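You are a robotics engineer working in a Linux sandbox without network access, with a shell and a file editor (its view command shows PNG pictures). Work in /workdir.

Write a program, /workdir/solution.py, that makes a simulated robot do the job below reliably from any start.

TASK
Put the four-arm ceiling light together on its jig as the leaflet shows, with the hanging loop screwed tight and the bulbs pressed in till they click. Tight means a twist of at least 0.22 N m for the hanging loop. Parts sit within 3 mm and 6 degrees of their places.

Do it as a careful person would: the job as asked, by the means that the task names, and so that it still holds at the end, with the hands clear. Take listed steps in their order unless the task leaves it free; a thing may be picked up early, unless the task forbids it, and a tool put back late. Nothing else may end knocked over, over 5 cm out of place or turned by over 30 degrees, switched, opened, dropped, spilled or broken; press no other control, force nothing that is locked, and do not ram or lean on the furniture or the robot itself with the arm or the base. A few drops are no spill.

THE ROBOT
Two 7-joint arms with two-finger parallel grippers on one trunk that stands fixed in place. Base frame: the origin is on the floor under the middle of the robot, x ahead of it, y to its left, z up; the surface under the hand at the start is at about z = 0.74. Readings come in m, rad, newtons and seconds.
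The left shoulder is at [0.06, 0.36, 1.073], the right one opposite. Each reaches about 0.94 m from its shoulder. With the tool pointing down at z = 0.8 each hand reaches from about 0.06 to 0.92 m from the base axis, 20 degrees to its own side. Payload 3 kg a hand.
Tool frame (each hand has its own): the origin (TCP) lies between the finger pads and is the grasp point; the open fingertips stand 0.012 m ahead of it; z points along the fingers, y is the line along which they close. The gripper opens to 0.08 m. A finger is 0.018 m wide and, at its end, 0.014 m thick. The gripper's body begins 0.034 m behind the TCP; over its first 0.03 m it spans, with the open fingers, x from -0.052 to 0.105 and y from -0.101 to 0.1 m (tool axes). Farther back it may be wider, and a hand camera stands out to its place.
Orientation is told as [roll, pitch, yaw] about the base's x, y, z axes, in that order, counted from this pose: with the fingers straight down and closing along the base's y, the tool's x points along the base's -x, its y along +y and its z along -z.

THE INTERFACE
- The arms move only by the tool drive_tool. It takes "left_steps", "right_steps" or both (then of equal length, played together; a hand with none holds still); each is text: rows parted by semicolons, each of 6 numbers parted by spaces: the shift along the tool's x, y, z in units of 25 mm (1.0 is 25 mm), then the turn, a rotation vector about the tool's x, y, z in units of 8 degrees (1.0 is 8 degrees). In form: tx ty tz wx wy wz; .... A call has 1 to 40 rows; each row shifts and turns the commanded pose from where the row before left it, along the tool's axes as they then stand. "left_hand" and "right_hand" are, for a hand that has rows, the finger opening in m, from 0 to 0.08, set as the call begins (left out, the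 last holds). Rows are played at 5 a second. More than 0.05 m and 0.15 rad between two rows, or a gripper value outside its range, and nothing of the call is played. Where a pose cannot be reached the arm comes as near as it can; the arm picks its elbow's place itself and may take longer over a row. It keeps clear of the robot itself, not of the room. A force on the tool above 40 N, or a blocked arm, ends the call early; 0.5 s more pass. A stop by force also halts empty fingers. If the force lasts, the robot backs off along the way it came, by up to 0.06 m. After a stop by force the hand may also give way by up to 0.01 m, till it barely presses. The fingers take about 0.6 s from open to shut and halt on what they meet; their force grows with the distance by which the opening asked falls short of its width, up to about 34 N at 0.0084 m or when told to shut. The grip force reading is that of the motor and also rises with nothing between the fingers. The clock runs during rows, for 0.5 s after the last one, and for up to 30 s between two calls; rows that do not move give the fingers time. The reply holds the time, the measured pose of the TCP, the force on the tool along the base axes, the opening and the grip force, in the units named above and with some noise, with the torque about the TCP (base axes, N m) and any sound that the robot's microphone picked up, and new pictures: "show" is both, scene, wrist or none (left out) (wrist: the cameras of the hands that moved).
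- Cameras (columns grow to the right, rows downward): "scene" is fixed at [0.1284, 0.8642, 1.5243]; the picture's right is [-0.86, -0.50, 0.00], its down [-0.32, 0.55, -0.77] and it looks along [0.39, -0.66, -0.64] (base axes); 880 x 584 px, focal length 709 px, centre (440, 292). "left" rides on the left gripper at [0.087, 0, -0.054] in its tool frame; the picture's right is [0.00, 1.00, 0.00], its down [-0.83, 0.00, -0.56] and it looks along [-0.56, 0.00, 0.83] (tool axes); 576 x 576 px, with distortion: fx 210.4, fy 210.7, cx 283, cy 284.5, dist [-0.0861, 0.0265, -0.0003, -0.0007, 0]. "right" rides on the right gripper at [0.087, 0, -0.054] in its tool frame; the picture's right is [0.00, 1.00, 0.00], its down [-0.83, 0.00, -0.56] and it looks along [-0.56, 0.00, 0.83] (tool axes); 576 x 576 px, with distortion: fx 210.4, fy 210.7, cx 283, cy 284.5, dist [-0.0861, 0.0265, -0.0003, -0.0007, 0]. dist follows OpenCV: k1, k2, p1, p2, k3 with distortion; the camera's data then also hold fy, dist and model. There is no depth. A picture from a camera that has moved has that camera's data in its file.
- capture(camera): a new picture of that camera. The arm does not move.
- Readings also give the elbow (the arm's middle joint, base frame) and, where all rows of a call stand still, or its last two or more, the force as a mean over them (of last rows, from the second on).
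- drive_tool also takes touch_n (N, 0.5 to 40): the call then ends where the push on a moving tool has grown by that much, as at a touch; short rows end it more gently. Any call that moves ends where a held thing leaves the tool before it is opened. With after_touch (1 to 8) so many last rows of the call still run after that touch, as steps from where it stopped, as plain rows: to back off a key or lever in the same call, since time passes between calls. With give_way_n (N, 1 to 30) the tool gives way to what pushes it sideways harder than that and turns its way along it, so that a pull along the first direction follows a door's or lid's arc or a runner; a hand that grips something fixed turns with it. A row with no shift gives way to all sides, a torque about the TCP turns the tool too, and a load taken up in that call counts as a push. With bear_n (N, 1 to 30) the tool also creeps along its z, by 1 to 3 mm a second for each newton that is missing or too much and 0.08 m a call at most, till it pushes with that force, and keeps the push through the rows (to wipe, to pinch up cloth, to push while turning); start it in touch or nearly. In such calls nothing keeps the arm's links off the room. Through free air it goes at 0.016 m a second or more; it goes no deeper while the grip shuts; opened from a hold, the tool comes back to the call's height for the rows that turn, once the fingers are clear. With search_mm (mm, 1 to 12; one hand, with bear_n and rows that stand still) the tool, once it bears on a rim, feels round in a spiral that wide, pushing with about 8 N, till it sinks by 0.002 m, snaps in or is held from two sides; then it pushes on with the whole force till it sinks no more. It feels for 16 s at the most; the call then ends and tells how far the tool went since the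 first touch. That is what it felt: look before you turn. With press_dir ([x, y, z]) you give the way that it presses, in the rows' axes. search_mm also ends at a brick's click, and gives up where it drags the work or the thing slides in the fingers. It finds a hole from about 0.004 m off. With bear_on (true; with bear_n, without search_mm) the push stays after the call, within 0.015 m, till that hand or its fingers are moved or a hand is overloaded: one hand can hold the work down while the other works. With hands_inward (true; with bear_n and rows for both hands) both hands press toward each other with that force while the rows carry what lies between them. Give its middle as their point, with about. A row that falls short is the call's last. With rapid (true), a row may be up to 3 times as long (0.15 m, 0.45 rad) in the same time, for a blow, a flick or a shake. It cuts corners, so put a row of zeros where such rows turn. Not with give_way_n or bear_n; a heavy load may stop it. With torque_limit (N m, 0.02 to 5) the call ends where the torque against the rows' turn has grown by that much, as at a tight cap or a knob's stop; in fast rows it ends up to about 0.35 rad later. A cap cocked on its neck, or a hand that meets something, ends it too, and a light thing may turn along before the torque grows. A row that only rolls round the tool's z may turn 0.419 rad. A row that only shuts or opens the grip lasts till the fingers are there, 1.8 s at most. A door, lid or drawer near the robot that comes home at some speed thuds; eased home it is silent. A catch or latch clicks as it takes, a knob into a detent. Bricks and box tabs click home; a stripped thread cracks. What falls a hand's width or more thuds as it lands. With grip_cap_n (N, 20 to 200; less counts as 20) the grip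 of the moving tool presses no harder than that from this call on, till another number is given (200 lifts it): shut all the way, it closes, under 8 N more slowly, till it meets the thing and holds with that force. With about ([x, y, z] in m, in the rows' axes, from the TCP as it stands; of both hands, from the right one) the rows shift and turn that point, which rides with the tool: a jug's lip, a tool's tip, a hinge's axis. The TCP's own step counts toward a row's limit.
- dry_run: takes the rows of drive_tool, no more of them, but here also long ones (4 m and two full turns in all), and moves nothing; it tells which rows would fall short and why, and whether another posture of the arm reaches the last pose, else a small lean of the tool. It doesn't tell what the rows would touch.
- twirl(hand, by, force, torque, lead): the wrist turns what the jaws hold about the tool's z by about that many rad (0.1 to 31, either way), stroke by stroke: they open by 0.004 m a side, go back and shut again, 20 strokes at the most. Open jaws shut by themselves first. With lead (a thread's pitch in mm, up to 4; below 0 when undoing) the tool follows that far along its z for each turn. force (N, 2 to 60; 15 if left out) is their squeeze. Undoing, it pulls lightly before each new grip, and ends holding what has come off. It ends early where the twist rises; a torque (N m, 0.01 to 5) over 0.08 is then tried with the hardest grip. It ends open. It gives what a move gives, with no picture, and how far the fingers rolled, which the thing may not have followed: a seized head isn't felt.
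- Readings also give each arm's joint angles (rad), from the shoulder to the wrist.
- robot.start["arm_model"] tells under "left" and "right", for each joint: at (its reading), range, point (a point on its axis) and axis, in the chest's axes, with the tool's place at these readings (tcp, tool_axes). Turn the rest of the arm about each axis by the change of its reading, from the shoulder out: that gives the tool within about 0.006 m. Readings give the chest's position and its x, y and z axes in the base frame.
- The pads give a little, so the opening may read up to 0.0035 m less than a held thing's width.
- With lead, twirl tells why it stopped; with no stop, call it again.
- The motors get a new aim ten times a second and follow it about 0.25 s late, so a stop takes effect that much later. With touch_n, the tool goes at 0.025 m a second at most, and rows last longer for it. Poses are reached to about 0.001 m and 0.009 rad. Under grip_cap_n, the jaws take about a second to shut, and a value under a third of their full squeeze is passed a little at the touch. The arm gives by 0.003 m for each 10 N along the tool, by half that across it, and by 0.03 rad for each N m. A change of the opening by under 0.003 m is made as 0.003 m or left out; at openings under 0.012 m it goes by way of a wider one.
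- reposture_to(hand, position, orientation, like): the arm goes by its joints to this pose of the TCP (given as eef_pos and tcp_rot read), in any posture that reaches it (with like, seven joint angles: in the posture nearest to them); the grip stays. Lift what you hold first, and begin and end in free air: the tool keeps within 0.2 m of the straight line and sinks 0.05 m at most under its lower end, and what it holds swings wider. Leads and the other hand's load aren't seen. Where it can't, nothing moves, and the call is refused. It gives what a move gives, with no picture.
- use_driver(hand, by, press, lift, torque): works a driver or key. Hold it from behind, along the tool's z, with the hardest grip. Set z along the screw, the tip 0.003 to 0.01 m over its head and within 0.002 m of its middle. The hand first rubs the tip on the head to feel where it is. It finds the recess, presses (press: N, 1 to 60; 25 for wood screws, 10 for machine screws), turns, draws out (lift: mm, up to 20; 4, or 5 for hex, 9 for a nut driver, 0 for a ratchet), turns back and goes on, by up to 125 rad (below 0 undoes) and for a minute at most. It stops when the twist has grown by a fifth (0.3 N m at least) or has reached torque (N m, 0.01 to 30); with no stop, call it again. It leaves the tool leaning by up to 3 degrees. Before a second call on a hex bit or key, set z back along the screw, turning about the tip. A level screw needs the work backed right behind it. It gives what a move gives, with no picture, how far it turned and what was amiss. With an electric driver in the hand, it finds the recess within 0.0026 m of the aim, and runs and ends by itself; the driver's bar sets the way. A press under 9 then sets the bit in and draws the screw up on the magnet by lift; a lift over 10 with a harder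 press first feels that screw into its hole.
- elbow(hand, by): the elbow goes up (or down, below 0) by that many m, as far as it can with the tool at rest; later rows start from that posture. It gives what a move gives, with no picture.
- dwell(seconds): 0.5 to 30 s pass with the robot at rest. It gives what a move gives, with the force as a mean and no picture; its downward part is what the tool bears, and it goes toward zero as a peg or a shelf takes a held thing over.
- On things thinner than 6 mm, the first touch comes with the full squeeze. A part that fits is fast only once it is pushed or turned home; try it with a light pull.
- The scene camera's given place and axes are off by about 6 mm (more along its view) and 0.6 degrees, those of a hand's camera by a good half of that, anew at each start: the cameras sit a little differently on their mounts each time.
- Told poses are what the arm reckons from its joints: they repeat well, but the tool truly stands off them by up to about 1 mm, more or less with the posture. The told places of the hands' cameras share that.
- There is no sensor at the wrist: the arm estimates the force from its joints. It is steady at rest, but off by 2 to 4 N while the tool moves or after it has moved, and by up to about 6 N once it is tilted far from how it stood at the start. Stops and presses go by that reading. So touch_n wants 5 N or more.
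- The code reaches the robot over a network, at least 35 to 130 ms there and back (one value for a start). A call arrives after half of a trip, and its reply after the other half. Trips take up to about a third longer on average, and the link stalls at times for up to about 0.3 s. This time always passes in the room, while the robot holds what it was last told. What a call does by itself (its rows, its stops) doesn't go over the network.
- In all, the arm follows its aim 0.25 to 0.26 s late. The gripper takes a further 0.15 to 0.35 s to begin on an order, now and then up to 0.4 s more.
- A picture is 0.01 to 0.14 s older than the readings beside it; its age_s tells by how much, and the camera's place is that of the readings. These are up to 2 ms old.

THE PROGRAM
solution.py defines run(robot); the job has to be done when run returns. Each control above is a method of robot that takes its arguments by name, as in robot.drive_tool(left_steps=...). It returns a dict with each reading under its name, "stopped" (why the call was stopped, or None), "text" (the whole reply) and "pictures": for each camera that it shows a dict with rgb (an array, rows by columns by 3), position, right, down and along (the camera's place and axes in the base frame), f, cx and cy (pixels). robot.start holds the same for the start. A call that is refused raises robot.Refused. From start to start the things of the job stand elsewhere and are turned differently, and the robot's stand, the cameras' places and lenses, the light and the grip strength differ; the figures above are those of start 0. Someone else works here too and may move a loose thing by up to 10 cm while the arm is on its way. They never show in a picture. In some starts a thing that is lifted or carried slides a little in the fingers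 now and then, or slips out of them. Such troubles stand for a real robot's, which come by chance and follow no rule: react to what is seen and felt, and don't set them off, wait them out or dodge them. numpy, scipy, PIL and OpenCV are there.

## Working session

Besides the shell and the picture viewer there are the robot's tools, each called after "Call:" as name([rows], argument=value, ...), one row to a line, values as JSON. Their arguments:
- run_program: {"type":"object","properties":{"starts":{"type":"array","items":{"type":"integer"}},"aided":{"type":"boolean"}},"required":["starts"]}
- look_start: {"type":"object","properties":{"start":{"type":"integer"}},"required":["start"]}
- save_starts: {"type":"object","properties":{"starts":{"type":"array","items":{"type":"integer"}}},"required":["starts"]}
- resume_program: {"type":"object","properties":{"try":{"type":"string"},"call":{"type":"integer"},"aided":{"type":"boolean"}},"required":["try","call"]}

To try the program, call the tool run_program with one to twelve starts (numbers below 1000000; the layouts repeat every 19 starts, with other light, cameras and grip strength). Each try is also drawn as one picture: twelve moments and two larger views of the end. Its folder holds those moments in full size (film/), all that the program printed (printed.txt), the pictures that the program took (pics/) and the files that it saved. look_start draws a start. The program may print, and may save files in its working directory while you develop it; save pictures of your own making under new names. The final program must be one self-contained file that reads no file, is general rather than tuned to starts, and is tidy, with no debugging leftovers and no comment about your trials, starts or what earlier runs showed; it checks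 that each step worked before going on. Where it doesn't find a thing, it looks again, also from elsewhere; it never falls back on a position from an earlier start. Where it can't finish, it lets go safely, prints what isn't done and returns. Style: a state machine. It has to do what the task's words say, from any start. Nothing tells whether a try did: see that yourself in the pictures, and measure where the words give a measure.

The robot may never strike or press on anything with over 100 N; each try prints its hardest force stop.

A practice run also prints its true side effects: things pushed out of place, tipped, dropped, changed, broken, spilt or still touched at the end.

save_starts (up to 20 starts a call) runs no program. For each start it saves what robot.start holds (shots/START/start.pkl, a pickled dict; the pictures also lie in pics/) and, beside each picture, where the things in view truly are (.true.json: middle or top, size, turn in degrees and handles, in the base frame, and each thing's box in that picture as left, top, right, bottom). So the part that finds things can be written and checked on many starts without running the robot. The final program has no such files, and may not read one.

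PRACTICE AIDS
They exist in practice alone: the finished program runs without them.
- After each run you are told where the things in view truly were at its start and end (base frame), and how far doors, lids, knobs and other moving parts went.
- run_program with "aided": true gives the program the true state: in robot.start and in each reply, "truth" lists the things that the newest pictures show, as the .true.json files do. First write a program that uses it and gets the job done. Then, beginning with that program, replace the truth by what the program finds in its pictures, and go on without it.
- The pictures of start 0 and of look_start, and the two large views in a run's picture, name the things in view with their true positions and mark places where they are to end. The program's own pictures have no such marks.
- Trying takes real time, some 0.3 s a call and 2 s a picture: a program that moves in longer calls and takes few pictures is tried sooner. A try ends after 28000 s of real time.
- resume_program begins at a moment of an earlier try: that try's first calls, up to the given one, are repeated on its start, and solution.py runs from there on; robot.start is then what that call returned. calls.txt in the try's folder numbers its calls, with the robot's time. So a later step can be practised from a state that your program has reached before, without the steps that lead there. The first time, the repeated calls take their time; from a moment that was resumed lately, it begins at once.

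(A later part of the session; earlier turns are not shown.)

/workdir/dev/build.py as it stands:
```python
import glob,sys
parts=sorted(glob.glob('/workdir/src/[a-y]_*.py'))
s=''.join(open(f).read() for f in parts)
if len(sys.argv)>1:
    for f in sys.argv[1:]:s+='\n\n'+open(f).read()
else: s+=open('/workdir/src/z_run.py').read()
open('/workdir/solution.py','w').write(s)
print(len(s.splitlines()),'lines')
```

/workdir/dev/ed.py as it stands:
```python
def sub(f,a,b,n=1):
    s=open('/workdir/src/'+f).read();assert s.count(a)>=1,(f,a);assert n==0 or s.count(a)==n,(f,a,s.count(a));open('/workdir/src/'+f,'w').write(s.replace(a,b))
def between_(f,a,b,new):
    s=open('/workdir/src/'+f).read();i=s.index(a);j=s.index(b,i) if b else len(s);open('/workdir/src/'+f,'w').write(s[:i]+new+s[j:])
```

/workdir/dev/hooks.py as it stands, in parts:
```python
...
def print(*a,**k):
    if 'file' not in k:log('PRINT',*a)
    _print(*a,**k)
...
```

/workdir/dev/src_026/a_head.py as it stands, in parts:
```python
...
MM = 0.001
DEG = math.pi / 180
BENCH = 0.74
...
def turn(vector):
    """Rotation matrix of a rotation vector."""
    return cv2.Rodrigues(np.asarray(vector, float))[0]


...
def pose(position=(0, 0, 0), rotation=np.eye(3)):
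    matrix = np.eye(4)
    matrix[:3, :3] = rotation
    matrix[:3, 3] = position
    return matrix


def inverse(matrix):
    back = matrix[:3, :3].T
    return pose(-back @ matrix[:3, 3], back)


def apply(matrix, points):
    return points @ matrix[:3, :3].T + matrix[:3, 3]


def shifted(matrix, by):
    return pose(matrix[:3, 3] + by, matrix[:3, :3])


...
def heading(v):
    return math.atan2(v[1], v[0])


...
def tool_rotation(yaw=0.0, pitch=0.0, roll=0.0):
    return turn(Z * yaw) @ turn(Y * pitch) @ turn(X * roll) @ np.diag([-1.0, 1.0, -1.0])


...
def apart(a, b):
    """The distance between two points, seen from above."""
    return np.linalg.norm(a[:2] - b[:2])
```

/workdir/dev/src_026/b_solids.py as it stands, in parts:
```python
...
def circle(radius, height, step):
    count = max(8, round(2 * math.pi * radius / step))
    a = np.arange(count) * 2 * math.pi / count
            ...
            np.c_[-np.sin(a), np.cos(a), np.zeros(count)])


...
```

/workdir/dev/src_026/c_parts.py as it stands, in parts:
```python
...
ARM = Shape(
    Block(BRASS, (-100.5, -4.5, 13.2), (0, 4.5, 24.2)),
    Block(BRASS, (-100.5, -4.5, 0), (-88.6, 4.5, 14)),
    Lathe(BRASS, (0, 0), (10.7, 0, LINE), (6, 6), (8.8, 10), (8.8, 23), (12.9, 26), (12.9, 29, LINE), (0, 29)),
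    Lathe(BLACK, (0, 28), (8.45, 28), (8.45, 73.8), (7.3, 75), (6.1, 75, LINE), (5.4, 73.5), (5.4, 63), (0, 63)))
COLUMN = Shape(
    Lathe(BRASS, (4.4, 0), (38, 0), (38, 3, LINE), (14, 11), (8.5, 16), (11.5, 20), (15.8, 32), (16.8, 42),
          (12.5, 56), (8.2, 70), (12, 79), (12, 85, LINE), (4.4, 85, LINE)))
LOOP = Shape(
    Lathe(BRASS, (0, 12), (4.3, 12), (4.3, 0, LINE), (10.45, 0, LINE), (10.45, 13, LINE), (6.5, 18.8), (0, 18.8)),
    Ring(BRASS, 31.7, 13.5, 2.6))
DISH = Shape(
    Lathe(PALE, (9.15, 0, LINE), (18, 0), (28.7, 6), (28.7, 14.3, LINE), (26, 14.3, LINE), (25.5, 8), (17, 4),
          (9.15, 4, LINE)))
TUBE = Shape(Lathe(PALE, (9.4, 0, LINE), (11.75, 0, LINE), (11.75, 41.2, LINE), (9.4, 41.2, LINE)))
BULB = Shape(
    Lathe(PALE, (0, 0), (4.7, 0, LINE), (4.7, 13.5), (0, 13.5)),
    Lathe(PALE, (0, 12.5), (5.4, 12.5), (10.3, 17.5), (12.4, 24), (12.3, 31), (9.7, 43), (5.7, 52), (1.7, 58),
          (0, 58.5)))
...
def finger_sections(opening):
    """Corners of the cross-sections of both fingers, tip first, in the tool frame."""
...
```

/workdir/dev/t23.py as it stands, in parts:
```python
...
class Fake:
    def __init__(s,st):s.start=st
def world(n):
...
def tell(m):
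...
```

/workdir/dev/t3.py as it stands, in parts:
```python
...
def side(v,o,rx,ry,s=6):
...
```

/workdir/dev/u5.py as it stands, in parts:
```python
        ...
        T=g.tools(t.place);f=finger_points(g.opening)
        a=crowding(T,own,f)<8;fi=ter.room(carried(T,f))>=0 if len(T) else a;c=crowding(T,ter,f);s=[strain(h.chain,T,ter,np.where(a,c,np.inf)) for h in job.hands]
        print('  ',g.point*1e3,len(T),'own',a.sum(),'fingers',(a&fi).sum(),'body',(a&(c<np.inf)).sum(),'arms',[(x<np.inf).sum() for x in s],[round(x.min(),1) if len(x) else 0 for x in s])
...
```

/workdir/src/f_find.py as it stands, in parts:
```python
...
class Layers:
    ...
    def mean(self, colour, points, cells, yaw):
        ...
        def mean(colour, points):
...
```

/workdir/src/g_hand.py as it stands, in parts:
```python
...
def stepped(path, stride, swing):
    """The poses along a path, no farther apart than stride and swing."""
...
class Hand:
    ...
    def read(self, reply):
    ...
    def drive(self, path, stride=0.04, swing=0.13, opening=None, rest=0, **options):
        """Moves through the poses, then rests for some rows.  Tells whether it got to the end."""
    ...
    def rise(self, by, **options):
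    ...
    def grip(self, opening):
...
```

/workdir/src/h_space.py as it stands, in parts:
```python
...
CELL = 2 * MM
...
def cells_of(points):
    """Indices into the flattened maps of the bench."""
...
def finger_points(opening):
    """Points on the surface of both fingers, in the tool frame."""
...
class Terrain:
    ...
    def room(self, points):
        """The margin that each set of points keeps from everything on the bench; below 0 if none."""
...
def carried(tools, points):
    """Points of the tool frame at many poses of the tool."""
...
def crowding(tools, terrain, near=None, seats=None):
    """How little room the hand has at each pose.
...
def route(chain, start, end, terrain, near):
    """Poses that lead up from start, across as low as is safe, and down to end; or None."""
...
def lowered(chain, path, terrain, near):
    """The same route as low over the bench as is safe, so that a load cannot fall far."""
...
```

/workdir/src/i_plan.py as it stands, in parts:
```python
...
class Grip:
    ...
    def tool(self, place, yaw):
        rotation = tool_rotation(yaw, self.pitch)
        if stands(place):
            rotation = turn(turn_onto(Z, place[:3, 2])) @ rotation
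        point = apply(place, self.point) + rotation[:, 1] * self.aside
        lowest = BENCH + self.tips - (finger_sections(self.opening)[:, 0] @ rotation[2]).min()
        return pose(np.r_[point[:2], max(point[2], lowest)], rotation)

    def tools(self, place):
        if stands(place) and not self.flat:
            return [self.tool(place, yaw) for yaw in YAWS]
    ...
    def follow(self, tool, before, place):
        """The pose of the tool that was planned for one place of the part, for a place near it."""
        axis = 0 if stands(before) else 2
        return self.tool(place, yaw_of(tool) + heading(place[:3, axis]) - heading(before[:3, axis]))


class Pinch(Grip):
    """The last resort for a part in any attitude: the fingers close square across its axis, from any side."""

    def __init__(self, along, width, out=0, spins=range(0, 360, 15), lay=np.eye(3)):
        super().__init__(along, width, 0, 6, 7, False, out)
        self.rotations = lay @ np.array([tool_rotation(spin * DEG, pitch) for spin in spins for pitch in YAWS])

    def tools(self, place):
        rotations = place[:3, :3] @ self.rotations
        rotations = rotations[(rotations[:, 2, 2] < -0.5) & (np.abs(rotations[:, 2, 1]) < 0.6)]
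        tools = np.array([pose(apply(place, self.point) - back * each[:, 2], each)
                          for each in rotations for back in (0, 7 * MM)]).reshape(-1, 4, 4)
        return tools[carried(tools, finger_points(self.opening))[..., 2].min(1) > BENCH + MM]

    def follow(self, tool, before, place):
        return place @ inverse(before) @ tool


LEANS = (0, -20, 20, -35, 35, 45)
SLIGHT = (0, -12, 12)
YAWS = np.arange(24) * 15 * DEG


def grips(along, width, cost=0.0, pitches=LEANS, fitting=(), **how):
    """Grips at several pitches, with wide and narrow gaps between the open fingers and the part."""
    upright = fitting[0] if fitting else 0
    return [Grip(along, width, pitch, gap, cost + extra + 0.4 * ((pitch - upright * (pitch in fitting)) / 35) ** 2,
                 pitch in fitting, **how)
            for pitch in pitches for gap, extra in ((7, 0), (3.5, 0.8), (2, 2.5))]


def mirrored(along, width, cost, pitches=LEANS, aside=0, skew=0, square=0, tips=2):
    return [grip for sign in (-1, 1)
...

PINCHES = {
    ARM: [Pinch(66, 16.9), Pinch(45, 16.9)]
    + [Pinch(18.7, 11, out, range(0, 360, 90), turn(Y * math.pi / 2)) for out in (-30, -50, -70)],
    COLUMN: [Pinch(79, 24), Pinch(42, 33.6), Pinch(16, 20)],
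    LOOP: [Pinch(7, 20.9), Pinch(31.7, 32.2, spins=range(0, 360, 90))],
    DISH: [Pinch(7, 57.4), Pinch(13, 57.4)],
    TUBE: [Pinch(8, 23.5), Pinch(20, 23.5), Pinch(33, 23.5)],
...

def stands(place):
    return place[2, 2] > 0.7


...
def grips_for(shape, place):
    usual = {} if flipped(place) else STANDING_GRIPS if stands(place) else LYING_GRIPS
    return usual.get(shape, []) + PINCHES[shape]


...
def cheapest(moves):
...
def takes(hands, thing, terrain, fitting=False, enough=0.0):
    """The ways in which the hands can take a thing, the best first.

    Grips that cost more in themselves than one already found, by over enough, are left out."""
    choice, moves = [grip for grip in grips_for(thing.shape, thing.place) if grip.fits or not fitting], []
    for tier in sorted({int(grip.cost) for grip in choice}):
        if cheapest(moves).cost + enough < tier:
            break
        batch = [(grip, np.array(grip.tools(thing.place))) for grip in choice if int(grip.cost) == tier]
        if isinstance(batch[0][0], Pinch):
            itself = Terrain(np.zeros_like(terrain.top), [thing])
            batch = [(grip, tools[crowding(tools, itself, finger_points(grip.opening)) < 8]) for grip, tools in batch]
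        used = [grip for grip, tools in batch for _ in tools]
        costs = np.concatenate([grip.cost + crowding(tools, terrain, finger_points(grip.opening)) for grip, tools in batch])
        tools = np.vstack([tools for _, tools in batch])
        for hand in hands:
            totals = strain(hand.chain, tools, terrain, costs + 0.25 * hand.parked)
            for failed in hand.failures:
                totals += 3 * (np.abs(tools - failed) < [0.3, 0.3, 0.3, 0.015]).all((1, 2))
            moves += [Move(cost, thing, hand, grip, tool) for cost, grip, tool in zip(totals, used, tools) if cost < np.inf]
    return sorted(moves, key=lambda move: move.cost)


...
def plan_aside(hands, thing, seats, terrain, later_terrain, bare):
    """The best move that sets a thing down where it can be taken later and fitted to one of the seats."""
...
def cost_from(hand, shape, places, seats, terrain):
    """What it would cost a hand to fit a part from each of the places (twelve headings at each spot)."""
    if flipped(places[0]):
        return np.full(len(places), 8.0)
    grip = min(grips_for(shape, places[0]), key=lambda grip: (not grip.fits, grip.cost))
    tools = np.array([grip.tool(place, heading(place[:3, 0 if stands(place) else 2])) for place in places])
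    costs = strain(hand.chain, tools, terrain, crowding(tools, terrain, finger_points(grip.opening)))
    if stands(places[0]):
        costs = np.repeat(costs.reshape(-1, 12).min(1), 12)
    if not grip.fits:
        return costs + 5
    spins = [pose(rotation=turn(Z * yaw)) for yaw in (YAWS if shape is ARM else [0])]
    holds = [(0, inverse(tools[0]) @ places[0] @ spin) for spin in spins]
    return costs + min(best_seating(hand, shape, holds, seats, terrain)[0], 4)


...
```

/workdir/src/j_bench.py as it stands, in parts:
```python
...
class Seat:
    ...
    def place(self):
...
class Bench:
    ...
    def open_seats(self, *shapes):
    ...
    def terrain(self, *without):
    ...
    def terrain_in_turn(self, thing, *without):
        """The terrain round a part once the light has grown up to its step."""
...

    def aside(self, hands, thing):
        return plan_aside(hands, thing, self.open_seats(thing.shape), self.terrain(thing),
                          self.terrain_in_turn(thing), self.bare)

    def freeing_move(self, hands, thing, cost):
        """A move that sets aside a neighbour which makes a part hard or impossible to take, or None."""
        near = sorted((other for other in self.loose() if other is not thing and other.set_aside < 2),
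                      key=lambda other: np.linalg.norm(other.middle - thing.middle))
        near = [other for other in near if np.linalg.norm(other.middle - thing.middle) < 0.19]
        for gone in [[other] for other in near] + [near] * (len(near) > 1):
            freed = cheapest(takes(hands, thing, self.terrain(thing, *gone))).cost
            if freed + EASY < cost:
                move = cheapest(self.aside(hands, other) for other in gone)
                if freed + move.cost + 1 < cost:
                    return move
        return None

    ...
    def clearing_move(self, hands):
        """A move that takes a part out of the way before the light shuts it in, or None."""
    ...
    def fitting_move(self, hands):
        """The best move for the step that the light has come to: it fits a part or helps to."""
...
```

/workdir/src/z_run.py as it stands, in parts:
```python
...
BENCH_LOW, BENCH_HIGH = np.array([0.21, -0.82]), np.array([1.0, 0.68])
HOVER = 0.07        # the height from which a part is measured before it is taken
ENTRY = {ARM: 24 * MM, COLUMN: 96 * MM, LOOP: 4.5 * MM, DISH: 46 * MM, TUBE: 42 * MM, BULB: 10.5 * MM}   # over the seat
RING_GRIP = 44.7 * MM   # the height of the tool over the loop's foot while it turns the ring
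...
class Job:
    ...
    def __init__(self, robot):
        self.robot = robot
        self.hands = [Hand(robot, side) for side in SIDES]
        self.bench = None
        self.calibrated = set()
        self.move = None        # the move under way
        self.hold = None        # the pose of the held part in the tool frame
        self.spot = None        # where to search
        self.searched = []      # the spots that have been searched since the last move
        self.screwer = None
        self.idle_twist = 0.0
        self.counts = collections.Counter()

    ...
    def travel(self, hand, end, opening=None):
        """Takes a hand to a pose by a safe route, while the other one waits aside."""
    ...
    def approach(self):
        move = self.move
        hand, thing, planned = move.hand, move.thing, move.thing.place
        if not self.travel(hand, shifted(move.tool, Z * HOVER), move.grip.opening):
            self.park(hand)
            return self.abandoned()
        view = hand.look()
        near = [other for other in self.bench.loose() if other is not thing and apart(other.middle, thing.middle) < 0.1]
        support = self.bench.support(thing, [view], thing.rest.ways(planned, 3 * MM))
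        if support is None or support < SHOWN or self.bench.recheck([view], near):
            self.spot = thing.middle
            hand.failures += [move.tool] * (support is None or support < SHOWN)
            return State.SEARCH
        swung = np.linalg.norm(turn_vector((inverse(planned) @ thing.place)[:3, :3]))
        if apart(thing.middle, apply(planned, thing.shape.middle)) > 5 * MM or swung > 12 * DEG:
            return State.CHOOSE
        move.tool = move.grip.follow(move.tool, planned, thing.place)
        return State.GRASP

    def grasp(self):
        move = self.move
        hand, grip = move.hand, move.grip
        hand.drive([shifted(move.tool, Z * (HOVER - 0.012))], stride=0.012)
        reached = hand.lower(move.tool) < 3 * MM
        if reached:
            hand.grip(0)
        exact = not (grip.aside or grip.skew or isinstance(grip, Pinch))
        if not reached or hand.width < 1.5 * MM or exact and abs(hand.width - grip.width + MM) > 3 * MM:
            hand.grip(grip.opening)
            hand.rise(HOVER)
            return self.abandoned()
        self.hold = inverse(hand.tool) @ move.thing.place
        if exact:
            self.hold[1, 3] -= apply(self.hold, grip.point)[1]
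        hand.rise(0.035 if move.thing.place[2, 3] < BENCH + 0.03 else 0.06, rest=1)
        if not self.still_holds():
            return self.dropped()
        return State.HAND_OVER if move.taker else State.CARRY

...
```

View /workdir/dev/a.png

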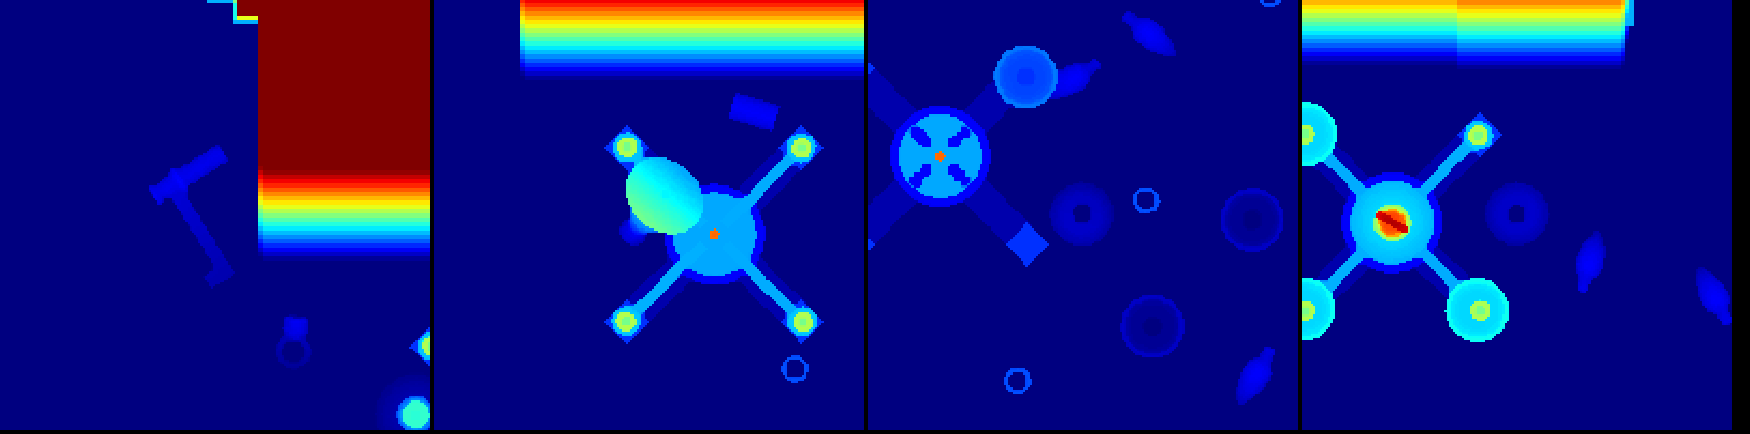

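```bash
cd /workdir; cat > /tmp/e3.py <<'E'
exec(open('/workdir/dev/ed.py').read())
sub('i_plan.py','''        tools = np.array([pose(apply(place, self.point) - back * each[:, 2], each)
                          for each in rotations for back in (0, 7 * MM)]).reshape(-1, 4, 4)
        return tools[carried(tools, finger_points(self.opening))[..., 2].min(1) > BENCH + MM]
''','''        point = apply(place, self.point)
        tips = (rotations[:, 2] @ finger_sections(self.opening).reshape(-1, 3).T).min(1)
        raised = np.maximum(BENCH + self.tips - tips - point[2], 0)
        on_pads = (np.abs(raised[:, None] * rotations[:, 2]) < [11 * MM, 3 * MM, 11 * MM]).all(1)
        return np.array([pose(point + Z * by, each) for by, each in zip(raised[on_pads], rotations[on_pads])]).reshape(-1, 4, 4)
''')
sub('i_plan.py',"super().__init__(along, width, 0, 6, 7, False, out)","super().__init__(along, width, 0, 6, 7, False, out, tips=1)")
sub('i_plan.py',"    COLUMN: [Pinch(79, 24), Pinch(42, 33.6), Pinch(16, 20)],","    COLUMN: [Pinch(79, 24), Pinch(42, 33.6), Pinch(1.5, 76)],")
sub('i_plan.py',"    DISH: [Pinch(7, 57.4), Pinch(13, 57.4)],","    DISH: [Pinch(6, 57.4), Pinch(13, 57.4)],")
sub('i_plan.py',"crowding(tools, itself, finger_points(grip.opening)) < 8])","crowding(tools, itself, finger_points(grip.width + 14 * MM)) < 8])")
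sub('j_bench.py','''    def aside(self, hands, thing):
        return plan_aside(hands, thing, self.open_seats(thing.shape), self.terrain(thing),
                          self.terrain_in_turn(thing), self.bare)
''','''    def aside(self, hands, thing, away_from=None):
        bare = self.bare
        if away_from is not None:
            row, column = np.unravel_index(cells_of(away_from.middle), bare.shape)
            bare = cv2.circle(np.uint8(bare), (int(column), int(row)), round(0.15 / CELL), 0, -1) > 0
        return plan_aside(hands, thing, self.open_seats(thing.shape), self.terrain(thing), self.terrain_in_turn(thing), bare)
''')
sub('j_bench.py',"cheapest(self.aside(hands, other) for other in gone)","cheapest(self.aside(hands, other, thing) for other in gone)")
E
python /tmp/e3.py; python dev/u4.py; python dev/u5.py | grep -v "own 0" | sed 's/np.int64//g; s/np.float64//g'
cat > dev/t24.py <<'E'
exec(open('/workdir/dev/t23.py').read().split("if __name__")[0])
exec(open('/workdir/src/z_run.py').read())
for n in map(int,sys.argv[1:]):
    hands,b=world(n);out=[];ex=[];hs=[];hs0=[];t0=time.process_time();tr=0
    for k in range(40):
        if not b.open_seats():break
        m=b.clearing_move(hands) or b.fitting_move(hands)
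        if not m.thing:out.append('STUCK');break
        ter=b.terrain(m.thing);hold=m.hold
        near=np.vstack([finger_points(round(m.grip.width,3)),apply(hold,m.thing.shape.points[::2])])
        st=shifted(m.tool,Z*.035);end=shifted(m.goal@inverse(hold),Z*(ENTRY[m.thing.shape]+.018 if m.seat else .03))
        t1=time.process_time()
        p=ROUTE(m.hand.chain,st,end,ter,near,b.jig.middle) if 'ROUTE' in globals() else route(m.hand.chain,st,end,ter,near)
        if p is None:out.append('NOROUTE')
        else:
            q=lowered(m.hand.chain,p,ter,near);tr+=time.process_time()-t1
            for path,H in ((p,hs0),(q,hs)):
                P=np.array(stepped([st,*path],.022,.13))[:20];H.append(np.mean(carried(P,near)[...,2].min(1)-BENCH))
            r=np.array([apart(apply(T@hold,m.thing.shape.middle),b.jig.middle) for T in P])
            if m.seat and m.thing.shape is not ARM:ex.append((m.thing.shape in (COLUMN,LOOP),np.sum(r<.105)/20))
            Q=np.array(stepped([st,*q],.008,.05));room=ter.room(carried(Q,near))[12:-12];body=crowding(Q,ter)[12:-12]
            if len(room) and (room.min()<.006 or body.max()>1):out.append(f'TIGHT{room.min()*1e3:.0f}/{body.max():.1f}')
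        out.append(tell(m));m.thing.place=m.goal
        if m.seat:m.seat.part=m.thing
        else:m.thing.set_aside+=1
    ex=np.array(ex)
    print(n,'cpu',round(time.process_time()-t0),round(tr),'h %.0f->%.0f'%(np.mean(hs0)*1e3,np.mean(hs)*1e3),'exp %.2f %.2f'%(ex[ex[:,0]==1,1].mean(),ex[ex[:,0]==0,1].mean()),*[o for o in out if len(o)>5 or o=='STUCK'],flush=True)
E
sh dev/both.sh dev/t24.py
```

```text
026_start9 State.CHOOSE 211
  left ARM [854.3 265.  749.5] [ 0.1  1.  -0. ] cost 10.3 Pinch [ 0.7 -0.1 -0.7] [ 0.  0. 45.] False [410.7  63.5 752.9] [0.1 1.  0. ] None 1.2
  left ARM [400.  120.  749.2] [0.1 1.  0. ] cost 0.8 Grip [ 0.7  0.  -0.7] [ 0.  0. 62.] False [410.7  63.5 752.9] [ 0.1  1.  -0. ] None 0.9
  left ARM [400.  120.  749.2] [0.1 1.  0. ] cost 0.8 Grip [ 0.7  0.  -0.7] [ 0.  0. 62.] False [410.7  63.5 752.9] [ 0.1  1.  -0. ] None 0.9
  left ARM [400.  120.  749.2] [0.1 1.  0. ] cost 0.8 Grip [ 0.7  0.  -0.7] [ 0.  0. 62.] False [410.7  63.5 752.9] [ 0.1  1.  -0. ] None 0.9
026_start14 State.CHOOSE 311
none
026_start15 State.CHOOSE 136
  right TUBE [490.8  58.3 760.6] [0. 0. 1.] cost 1.0 Grip [ 0.  0. -1.] [ 0.  0. 34.] False [480. 180. 740.] [0. 0. 1.] None 3.3
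  right BULB [812.9 -64.9 752.2] [-0.   1.  -0.1] cost 2.4 Grip [-0.3  0.  -0.9] [ 0.  0. 29.] False [374.8  25.5 753.7] [ 0.   1.  -0.1] None 1.9
  right DISH [646.5  -1.5 746.6] [ 0.   0.1 -1. ] cost 33.7 Pinch [ 0.3 -0.1 -1. ] [0. 0. 6.] False [520.  -40.  754.3] [ 0. -0. -1.] None 1.4
  right DISH [520.  -40.  747.1] [ 0.  0. -1.] cost 7.6 Pinch [-0. -0. -1.] [0. 0. 6.] False [ 380. -320.  740.] [0. 0. 1.] left 0.3
026_start13 State.CHOOSE 710
  right BULB [ 664.6 -104.5  752.2] [-0.   1.  -0.2] cost 1.5 Grip [ 0.  0. -1.] [ 0.  0. 29.] False [494.5 105.2 753.7] [-0.   1.  -0.1] None 1.2
  right DISH [708.4 -36.3 747.5] [ 0.  0. -1.] cost 15.8 Pinch [ 0.7 -0.  -0.7] [ 0.  0. 13.] False [ 720.  -120.   754.3] [-0.  0. -1.] None 0.6
  right DISH [ 720.  -120.   747.1] [ 0.  0. -1.] cost 7.4 Pinch [-0.  0. -1.] [0. 0. 6.] False [ 440. -260.  740.] [0. 0. 1.] left 0.3
  right DISH [ 440.  -260.   747.1] [0. 0. 1.] cost 0.7 Grip [ 0.3  0.  -0.9] [ 0.  0. 17.] True [781.8  -1.6 804. ] [0. 0. 1.] None 0.3
4 0.0
4 0.46318330898783283
026_start9 [854.3 265.  749.5] [ 0.1  1.  -0. ]
   [ 0.  0. 66.] 32 own 19 fingers 15 body 1 arms [(0), (0)] [(inf), (inf)]
   [ 0.  0. 45.] 32 own 14 fingers 14 body 4 arms [(1), (0)] [(2.2), (inf)]
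   [-30.    0.   18.7] 16 own 10 fingers 10 body 0 arms [(0), (0)] [(inf), (inf)]
   [-50.    0.   18.7] 16 own 9 fingers 9 body 0 arms [(0), (0)] [(inf), (inf)]
   [-70.    0.   18.7] 16 own 9 fingers 9 body 0 arms [(0), (0)] [(inf), (inf)]
  takes 1 9.2
026_start14 [670.2  91.9 782.3] [ 0.   0.6 -0.8]
  takes 0 []
026_start15 [646.5  -1.5 746.6] [ 0.   0.1 -1. ]
   [0. 0. 6.] 190 own 130 fingers 75 body 43 arms [(32), (36)] [(0.8), (0.5)]
  takes 68 7.5
026_start13 [708.4 -36.3 747.5] [ 0.  0. -1.]
   [0. 0. 6.] 190 own 120 fingers 114 body 4 arms [(0), (4)] [(inf), (1.4)]
   [ 0.  0. 13.] 48 own 24 fingers 20 body 2 arms [(0), (2)] [(inf), (2.3)]
  takes 6 8.4
1 cpu 35 14 h 121->68 exp 0.00 0.01 TIGHT24/1.1 bulb>:r45a28k-25:4.2
2 cpu 23 10 h 125->60 exp 0.00 0.00 dish>:l0a0s26t10:5.2 bulb>:r0a3:3.2 bulb>:r35a28k25:3.2 bulb>:r35a29k100s7g4:9.2
3 cpu 22 9 h 120->64 exp 0.00 0.00 TIGHT2/1.1 bulb:r35a29:3.0
4 cpu 17 8 h 128->69 exp 0.00 0.00 loop>:l45a24k90t1g3:8.8
5 cpu 26 12 h 131->77 exp 0.00 0.06 bulb>:r0a28k-25:3.7
6 cpu 21 10 h 124->64 exp 0.00 0.00 loop>:l0a7t1:11.2
7 cpu 33 15 h 128->65 exp 0.00 0.03 dish>:r12a0s26t10:4.7
8 cpu 35 13 h 108->56 exp 0.00 0.02 dish>:r12a0s-26t10:4.1 bulb>:r-20a29g3:4.8
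9 cpu 21 10 h 128->72 exp 0.50 0.01 bulb>:l0a28k-25:3.3
10 cpu 35 15 h 125->72 exp 0.00 0.03 bulb>:r0a29k90:4.6 dish>:r45a17:4.4
11 cpu 31 13 h 131->73 exp 0.03 0.04 dish>:r20a17g3:4.1 loop>:l-20a4k-25t10:6.7 TIGHT0/0.1 bulb>:r20a29k90:4.2
12 cpu 22 10 h 130->69 exp 0.00 0.00 dish>:l0a17:3.6 bulb:r45a29:3.0
13 cpu 25 10 h 116->63 exp 0.00 0.00 TIGHT16/1.1 dish:r35a17:12.0 bulb>:r20a29k90:3.7
14 cpu 29 15 h 134->73 exp 0.00 0.00 loop>:l0a32t1g3:6.0 tube>:r-20a47:3.4 TIGHT10/2.0 bulb>:r20a29k100:6.4
15 cpu 27 11 h 120->62 exp 0.07 0.01 dish>:l0a0s26t10:5.2 bulb>:l35a29k100:7.6 bulb>:r-20a29:3.3
16 cpu 25 12 h 124->73 exp 0.00 0.03 bulb>:l35a29:3.1 bulb>:r20a3:3.9
17 cpu 27 11 h 119->69 exp 0.00 0.08 dish:r45a17:3.2 tube:r45a34:3.8
18 cpu 30 14 h 131->73 exp 0.00 0.08 dish:r45a17:3.3 bulb>:r20a28k25:3.0 bulb>:r20a28k-25:3.2
19 cpu 40 18 h 122->59 exp 0.10 0.04 bulb>:r0a29k90:3.6 bulb>:r45a28k-25:5.9
```

```bash
cd /workdir; cat > /tmp/e4.py <<'E'
exec(open('/workdir/dev/ed.py').read())
sub('i_plan.py',"for yaw in (YAWS if shape is ARM else [0])]\n    holds","for yaw in (YAWS if shape is ARM and stands(places[0]) else [0])]\n    holds")
E
python /tmp/e4.py; sed -i 's/a=crowding(T,own,f)<8/a=crowding(T,own,finger_points(g.width+.014))<8/' dev/u5.py;  python dev/u5.py | sed 's/np.int64//g; s/np.float64//g' | grep -A4 start14; python dev/u4.py | head -5; grep MOVE runs/025_start6/log.txt | grep -i "loop\|ASIDE" | sed 's/  */ /g' | cut -c1-150; grep MOVE runs/026_start13/log.txt | grep "DISH" | sed 's/  */ /g' | cut -c1-150 | head -5; python dev/t23.py 6 13
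```

```text
026_start14 [670.2  91.9 782.3] [ 0.   0.6 -0.8]
   [ 0.  0. 79.] 52 own 0 fingers 0 body 0 arms [(0), (0)] [(inf), (inf)]
   [ 0.  0. 42.] 178 own 0 fingers 0 body 0 arms [(0), (0)] [(inf), (inf)]
   [0.  0.  1.5] 178 own 30 fingers 0 body 0 arms [(0), (0)] [(inf), (inf)]
  takes 0 []
026_start9 State.CHOOSE 211
  left LOOP [734.  189.8 747.9] [-0.   1.  -0.2] cost 1.6 Grip [ 0.  0. -1.] [0. 0. 8.] False [600.  176.7 752.7] [ 0.   1.  -0.2] None 1.6
  left ARM [854.3 265.  749.5] [ 0.1  1.  -0. ] cost 14.2 Pinch [ 0.7 -0.1 -0.7] [ 0.  0. 45.] False [410.7  63.5 752.9] [0.1 1.  0. ] None 0.6
  right ARM [400.  120.  749.2] [0.1 1.  0. ] cost 1.1 Grip [ 0.7  0.  -0.7] [ 0.  0. 62.] False [378.1  82.1 740. ] [-0. -0.  1.] None 0.8
  left ARM [400.  120.  777.5] [0. 0. 1.] cost 0.5 Grip [-0.3  0.  -0.9] [ 0.  0. 66.] True [ 730.8 -100.9  775. ] [0. 0. 1.] None 0.6
[ 42 167] MOVE left LOOP [612.2 266.9 747.6] cost 14.3 along 4 aside 0 skew 0 pitch -20 open 35 yaw -64 -> ASIDE [408.4 299.8 752.7] cpu 2.4
[ 58 250] MOVE left BULB [652.9 84.7 751.6] cost 2.6 along 29 aside 0 skew 0 pitch 20 open 39 yaw -51 -> ASIDE [420. 49.1 752.3] cpu 1.4
[ 72 293] MOVE left ARM [459.9 170.8 777.5] cost 0.5 along 66 aside 0 skew 0 pitch -20 open 31 yaw -165 -> SEAT [569.2 261.9 775. ] cpu 0.7
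[ 88 331] MOVE left ARM [533.8 515. 777.5] cost 0.5 along 66 aside 0 skew 0 pitch 20 open 31 yaw -15 -> SEAT [569.3 99.3 775. ] cpu 0.7
[ 104 371] MOVE left ARM [538.9 622.4 777.5] cost 0.4 along 66 aside 0 skew 0 pitch 0 open 31 yaw 0 -> SEAT [732. 99.4 775. ] cpu 0.4
[ 120 413] MOVE left ARM [662.6 358.6 777.5] cost 0.6 along 66 aside 0 skew 0 pitch 0 open 31 yaw -255 -> SEAT [731.9 262. 775. ] cpu 0.6
[ 137 457] MOVE left COLUMN [747.9 563. 782.5] cost 0.4 along 79 aside 0 skew 0 pitch 0 open 38 yaw -150 -> SEAT [650.6 180.7 799. ] cpu 0.5
[ 153 500] MOVE left LOOP [420.3 320.2 747.2] cost 0.5 along 8 aside 0 skew 0 pitch 45 open 35 yaw 59 -> SEAT [650.6 180.7 884. ] cpu 0.1
[ 247 714] MOVE left DISH [353.3 -92.3 747.1] cost 0.5 along 17 aside 0 skew 0 pitch 20 open 71 yaw -60 -> SEAT [569.3 99.3 804. ] cpu 0.6
[ 262 751] MOVE left DISH [685.7 -66.4 747.1] cost 0.4 along 17 aside 0 skew 0 pitch 0 open 71 yaw -30 -> SEAT [732. 99.4 804. ] cpu 0.8
[ 278 786] MOVE right DISH [ 923.9 -224.2 747.1] cost 1.5 along 17 aside 0 skew 0 pitch 35 open 71 yaw -180 -> SEAT [569.2 261.9 804. ] cpu 0.4
[ 300 862] MOVE left DISH [ 586.5 -251.7 747.1] cost 1.6 along 17 aside 0 skew 0 pitch 20 open 71 yaw -195 -> SEAT [731.9 262. 804. ] cpu 0.4
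[ 322 946] MOVE left TUBE [ 562.3 -125.3 760.6] cost 0.4 along 34 aside 0 skew 0 pitch 0 open 38 yaw -210 -> SEAT [732. 99.4 808. ] cpu 0.5
[ 341 1001] MOVE left TUBE [ 509.2 -194.1 760.6] cost 0.4 along 34 aside 0 skew 0 pitch 0 open 38 yaw -210 -> SEAT [731.9 262. 808. ] cpu 0.5
[ 358 1043] MOVE right TUBE [ 706.4 -292.5 760.6] cost 0.7 along 34 aside 0 skew 0 pitch 20 open 38 yaw 90 -> SEAT [569.2 261.9 808. ] cpu 0.5
[ 378 1110] MOVE right TUBE [ 843.2 -135.2 760.6] cost 0.8 along 34 aside 0 skew 0 pitch -20 open 38 yaw 60 -> SEAT [569.3 99.3 808. ] cpu 0.3
[ 397 1158] MOVE right BULB [387.8 106.5 751.6] cost 0.5 along 29 aside 0 skew 0 pitch 35 open 39 yaw 30 -> SEAT [569.3 99.3 839.5] cpu 0.3
[ 419 1203] MOVE right BULB [616.9 -26.1 753.3] cost 0.5 along 29 aside 0 skew 0 pitch 45 open 39 yaw -71 -> SEAT [732. 99.4 839.5] cpu 0.3
[ 444 1254] MOVE left BULB [419.3 19.8 752.6] cost 0.6 along 29 aside 0 skew 0 pitch 45 open 39 yaw -90 -> SEAT [569.2 261.9 839.5] cpu 0.2
[ 474 1339] MOVE right BULB [ 771.6 -108. 753. ] cost 2.3 along 29 aside 0 skew 0 pitch 45 open 39 yaw -207 -> ASIDE [ 505.2 -105.4 752.3] cpu 0.6
[ 492 1401] MOVE left BULB [ 478.9 -121.1 752.3] cost 1.0 along 29 aside 0 skew 0 pitch 45 open 39 yaw -151 -> SEAT [731.9 262. 839.5] cpu 0.1
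[ 482 1403] MOVE left DISH [509.9 -31.3 747.1] cost 0.5 along 17 aside 0 skew 0 pitch 0 open 71 yaw -210 -> SEAT [781.7 161.1 804. ] cpu 0.5
[ 500 1451] MOVE left DISH [ 475.6 -264.1 747.1] cost 0.4 along 17 aside 0 skew 0 pitch 0 open 71 yaw -195 -> SEAT [781.7 161.1 804. ] cpu 0.9
[ 519 1515] MOVE right DISH [ 705.4 -203.3 747.1] cost 0.7 along 17 aside 0 skew 0 pitch 0 open 71 yaw -195 -> SEAT [619.1 160.9 804. ] cpu 1.8
[ 532 1583] MOVE right DISH [ 705.2 -203. 747.1] cost 0.6 along 17 aside 0 skew 0 pitch 0 open 71 yaw -195 -> SEAT [619.1 160.9 804. ] cpu 0.4
[ 548 1633] MOVE right DISH [556.1 -18. 747.1] cost 0.9 along 17 aside 0 skew 0 pitch 0 open 71 yaw -195 -> SEAT [619.2 -1.7 804. ] cpu 0.8
6 cpu 15 21 loop>:l0a7t1:11.2 bulb> arm arm arm arm lumn loop dish dish dish dish tube tube tube tube bulb bulb bulb bulb> bulb
13 cpu 21 25 arm> bulb> tube> arm arm arm arm lumn loop> loop dish dish dish tube> dish:r35a17:12.0 tube tube tube tube bulb bulb bulb> bulb bulb>:r20a29k90:3.7 bulb
```

```bash
cd /workdir; cat > /tmp/e5.py <<'E'
exec(open('/workdir/dev/ed.py').read())
between_('i_plan.py','class Pinch(Grip):','LEANS = ','''class Pinch(Grip):
    """The last resort for a part in any attitude: the hand comes along its own axis, from any side."""

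    def __init__(self, shape, along, width, out=0, spins=range(0, 360, 15), lay=np.eye(3)):
        super().__init__(along, width, 0, 6, 7, False, out, tips=1)
        self.shape = shape
        self.rotations = lay @ np.array([tool_rotation(spin * DEG, pitch) for spin in spins for pitch in YAWS])

    def tools(self, place):
        rotations = place[:3, :3] @ self.rotations
        rotations = rotations[(rotations[:, 2, 2] < -0.5) & (np.abs(rotations[:, 2, 1]) < 0.6)]
        point = apply(place, self.point)
        tips = (rotations[:, 2] @ finger_sections(self.opening).reshape(-1, 3).T).min(1)
        raised = np.maximum(BENCH + self.tips - tips - point[2], 0)[:, None]
        on_pads = (np.abs(raised * rotations[:, 2]) < [11 * MM, 3 * MM, 11 * MM]).all(1)
        tools = [pose(origin, rotation) for origin, rotation in zip(point + Z * raised[on_pads], rotations[on_pads])]
        return np.reshape([tool for tool in tools if self.passes(inverse(tool) @ place)], (-1, 4, 4))

    def passes(self, hold):
        """Whether the open hand slides over the part without touching it."""
        x, y, z = apply(hold, self.shape.points).T
        fingers = (np.abs(x) < 13 * MM) & (np.abs(y) > self.opening / 2 - MM) & (z < 15 * MM)
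        return not np.any(fingers | (z < np.where(np.abs(x) < 29 * MM, -31 * MM, -41 * MM)))

    def follow(self, tool, before, place):
        return place @ inverse(before) @ tool

    def backed_off(self, tool, by):
        return tool @ pose(-Z * by)


''')
sub('i_plan.py','''heading(before[:3, axis]))

''','''heading(before[:3, axis]))

    def backed_off(self, tool, by):
        """A pose on the way by which the hand comes."""
        return shifted(tool, Z * by)

''')
between_('i_plan.py','PINCHES = {','def stands(','''PINCHES = [Pinch(ARM, 66, 16.9), Pinch(ARM, 45, 16.9),
           *[Pinch(ARM, 18.7, 11, out, range(0, 360, 90), turn(Y * math.pi / 2)) for out in (-30, -50, -70)],
           Pinch(COLUMN, 79, 24), Pinch(COLUMN, 42, 33.6), Pinch(COLUMN, 1.5, 76),
           Pinch(LOOP, 7, 20.9), Pinch(LOOP, 31.7, 32.2, spins=range(0, 360, 90)),
           Pinch(DISH, 6, 57.4), Pinch(DISH, 13, 57.4),
           *[Pinch(TUBE, along, 23.5) for along in (8, 20, 33)], Pinch(BULB, 28, 24.8), Pinch(BULB, 7, 9.4)]


''')
sub('i_plan.py',"    return usual.get(shape, []) + PINCHES[shape]","    return usual.get(shape, []) + [pinch for pinch in PINCHES if pinch.shape is shape]")
between_('i_plan.py','''        if isinstance(batch[0][0], Pinch):''','''        used = [grip''','')
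sub('i_plan.py','''        tools = np.vstack([tools for _, tools in batch])
''','''        tools = np.vstack([tools for _, tools in batch])
        for k in [k for k in np.flatnonzero(costs < np.inf) if isinstance(used[k], Pinch)]:
            way = np.array([used[k].backed_off(tools[k], HOVER * share) for share in (0.25, 0.5, 1)])
            costs[k] += crowding(way, terrain, finger_points(used[k].opening)).max()
''')
sub('i_plan.py','''LEANS = (0''','''HOVER = 0.07    # the distance from which a part is measured before it is taken
LEANS = (0''')
sub('z_run.py','''HOVER = 0.07        # the height from which a part is measured before it is taken
''','')
sub('z_run.py',"self.travel(hand, shifted(move.tool, Z * HOVER), move.grip.opening)","self.travel(hand, move.grip.backed_off(move.tool, HOVER), move.grip.opening)")
sub('z_run.py',"hand.drive([shifted(move.tool, Z * (HOVER - 0.012))], stride=0.012)","hand.drive([grip.backed_off(move.tool, HOVER - 0.012)], stride=0.012)")
sub('z_run.py','''            hand.grip(grip.opening)
            hand.rise(HOVER)
''','''            hand.grip(grip.opening)
            hand.drive([grip.backed_off(move.tool, HOVER)], stride=0.012)
''')
sub('z_run.py','''        self.hold = None
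        hand.rise(HOVER)
        thing.rest''','''        self.hold = None
        hand.drive([move.grip.backed_off(hand.aim, HOVER)], stride=0.012)
        thing.rest''')
E
python /tmp/e5.py; python dev/u4.py;  python dev/t23.py 6 13
```

```text
026_start9 State.CHOOSE 211
none
026_start14 State.CHOOSE 311
  left COLUMN [670.2  91.9 782.3] [ 0.   0.6 -0.8] cost 18.3 Pinch [ 0.1 -0.5 -0.9] [0.  0.  1.5] False [555.1 260.3 776.7] [-0.8  0.5 -0.3] None 0.8
  left COLUMN [520.  240.  763.9] [ 0.   1.  -0.3] cost 4.8 Grip [ 0.7  0.  -0.7] [ 0.  0. 42.] False [484.9 219.7 776.7] [ 0.   1.  -0.3] None 0.7
  left COLUMN [520.  240.  763.9] [ 0.   1.  -0.3] cost 4.6 Grip [ 0.7  0.  -0.7] [ 0.  0. 42.] False [484.9 219.7 776.7] [ 0.   1.  -0.3] None 0.6
  left COLUMN [520.  240.  763.9] [ 0.   1.  -0.3] cost 4.6 Grip [ 0.7  0.  -0.7] [ 0.  0. 42.] False [484.9 219.7 776.7] [ 0.   1.  -0.3] None 0.6
026_start15 State.CHOOSE 136
  right TUBE [490.8  58.3 760.6] [0. 0. 1.] cost 1.0 Grip [ 0.  0. -1.] [ 0.  0. 34.] False [480. 180. 740.] [0. 0. 1.] None 2.7
  right BULB [812.9 -64.9 752.2] [-0.   1.  -0.1] cost 2.4 Grip [-0.3  0.  -0.9] [ 0.  0. 29.] False [374.8  25.5 753.7] [ 0.   1.  -0.1] None 2.0
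  right DISH [646.5  -1.5 746.6] [ 0.   0.1 -1. ] cost 35.8 Pinch [ 0.3 -0.1 -1. ] [0. 0. 6.] False [520.  -40.  754.3] [ 0. -0. -1.] None 1.3
  right DISH [520.  -40.  747.1] [ 0.  0. -1.] cost 7.8 Pinch [-0. -0. -1.] [0. 0. 6.] False [ 380. -320.  740.] [0. 0. 1.] left 0.4
026_start13 State.CHOOSE 710
  right BULB [ 664.6 -104.5  752.2] [-0.   1.  -0.2] cost 1.5 Grip [ 0.  0. -1.] [ 0.  0. 29.] False [494.5 105.2 753.7] [-0.   1.  -0.1] None 1.3
  right DISH [708.4 -36.3 747.5] [ 0.  0. -1.] cost 16.0 Pinch [ 0.7 -0.  -0.7] [ 0.  0. 13.] False [ 720.  -120.   754.3] [-0.  0. -1.] None 0.6
  right DISH [ 720.  -120.   747.1] [ 0.  0. -1.] cost 7.6 Pinch [-0.  0. -1.] [0. 0. 6.] False [ 440. -260.  740.] [0. 0. 1.] left 0.4
  right DISH [ 440.  -260.   747.1] [0. 0. 1.] cost 0.7 Grip [ 0.3  0.  -0.9] [ 0.  0. 17.] True [781.8  -1.6 804. ] [0. 0. 1.] None 0.4
4 0.0
4 0.46318330898783283
6 cpu 15 21 loop>:l-20a4t10:14.0 bulb> arm arm arm arm lumn loop dish dish dish dish tube tube tube tube bulb bulb bulb bulb> bulb
13 cpu 26 25 arm> bulb> tube> arm arm arm arm lumn loop> loop dish dish dish tube> dish:r35a17:12.0 tube tube tube tube bulb bulb bulb> bulb bulb>:r20a29k90:3.7 bulb
```

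```bash
cd /workdir; wc -l src/*.py; ls dev runs | head -120; cat dev/dev.sh; cat dev/faults.txt
```

```text
   103 src/a_head.py
   176 src/b_solids.py
    68 src/c_parts.py
   194 src/d_view.py
   114 src/e_fit.py
   306 src/f_find.py
   167 src/g_hand.py
   199 src/h_space.py
   323 src/i_plan.py
   207 src/j_bench.py
   510 src/z_run.py
  2367 total
dev:
a.png
b.png
both.sh
build.py
c.png
cal1.pkl
cal10.pkl
cal11.pkl
cal12.pkl
cal13.pkl
cal14.pkl
cal15.pkl
cal16.pkl
cal17.pkl
cal18.pkl
cal19.pkl
cal2.pkl
cal3.pkl
cal4.pkl
cal5.pkl
cal6.pkl
cal7.pkl
cal8.pkl
cal9.pkl
cam.py
clutter1.pkl
clutter10.pkl
clutter11.pkl
clutter12.pkl
clutter13.pkl
clutter14.pkl
clutter15.pkl
clutter16.pkl
clutter17.pkl
clutter18.pkl
clutter19.pkl
clutter2.pkl
clutter3.pkl
clutter4.pkl
clutter5.pkl
clutter6.pkl
clutter7.pkl
clutter8.pkl
clutter9.pkl
col.pkl
dev.sh
dims.py
ed.py
env.py
faults.txt
found1.pkl
found10.pkl
found11.pkl
found12.pkl
found13.pkl
found14.pkl
found15.pkl
found16.pkl
found17.pkl
found18.pkl
found19.pkl
found2.pkl
found3.pkl
found4.pkl
found5.pkl
found6.pkl
found7.pkl
found8.pkl
found9.pkl
hooks.py
lg.sh
lib0.py
m0.png
m1.png
m2.png
m3.png
m4.png
mont.py
o1
o2
rl.py
src_025
src_026
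sum.py
t1.py
t10.py
t11.py
t12.py
t13.py
t14.py
t15.py
t16.py
t17.py
t18.py
t19.py
t2.py
t20.py
t21.py
t22.py
t23.py
t24.py
t25.py
t26.py
t27.py
t28.py
t29.py
t3.py
t30.py
t31.py
t32.py
t33.py
t4.py
t5.py
t6.py
t7.py
t8.py
t9.py
truth.txt
u1.py
cd /workdir; python dev/build.py src/z_run.py dev/hooks.py && python -c "import solution"
dict(ARM=.3,COLUMN=.5,LOOP=.5,DISH=.3,TUBE=.3,BULB=.3,nopress=1)
```

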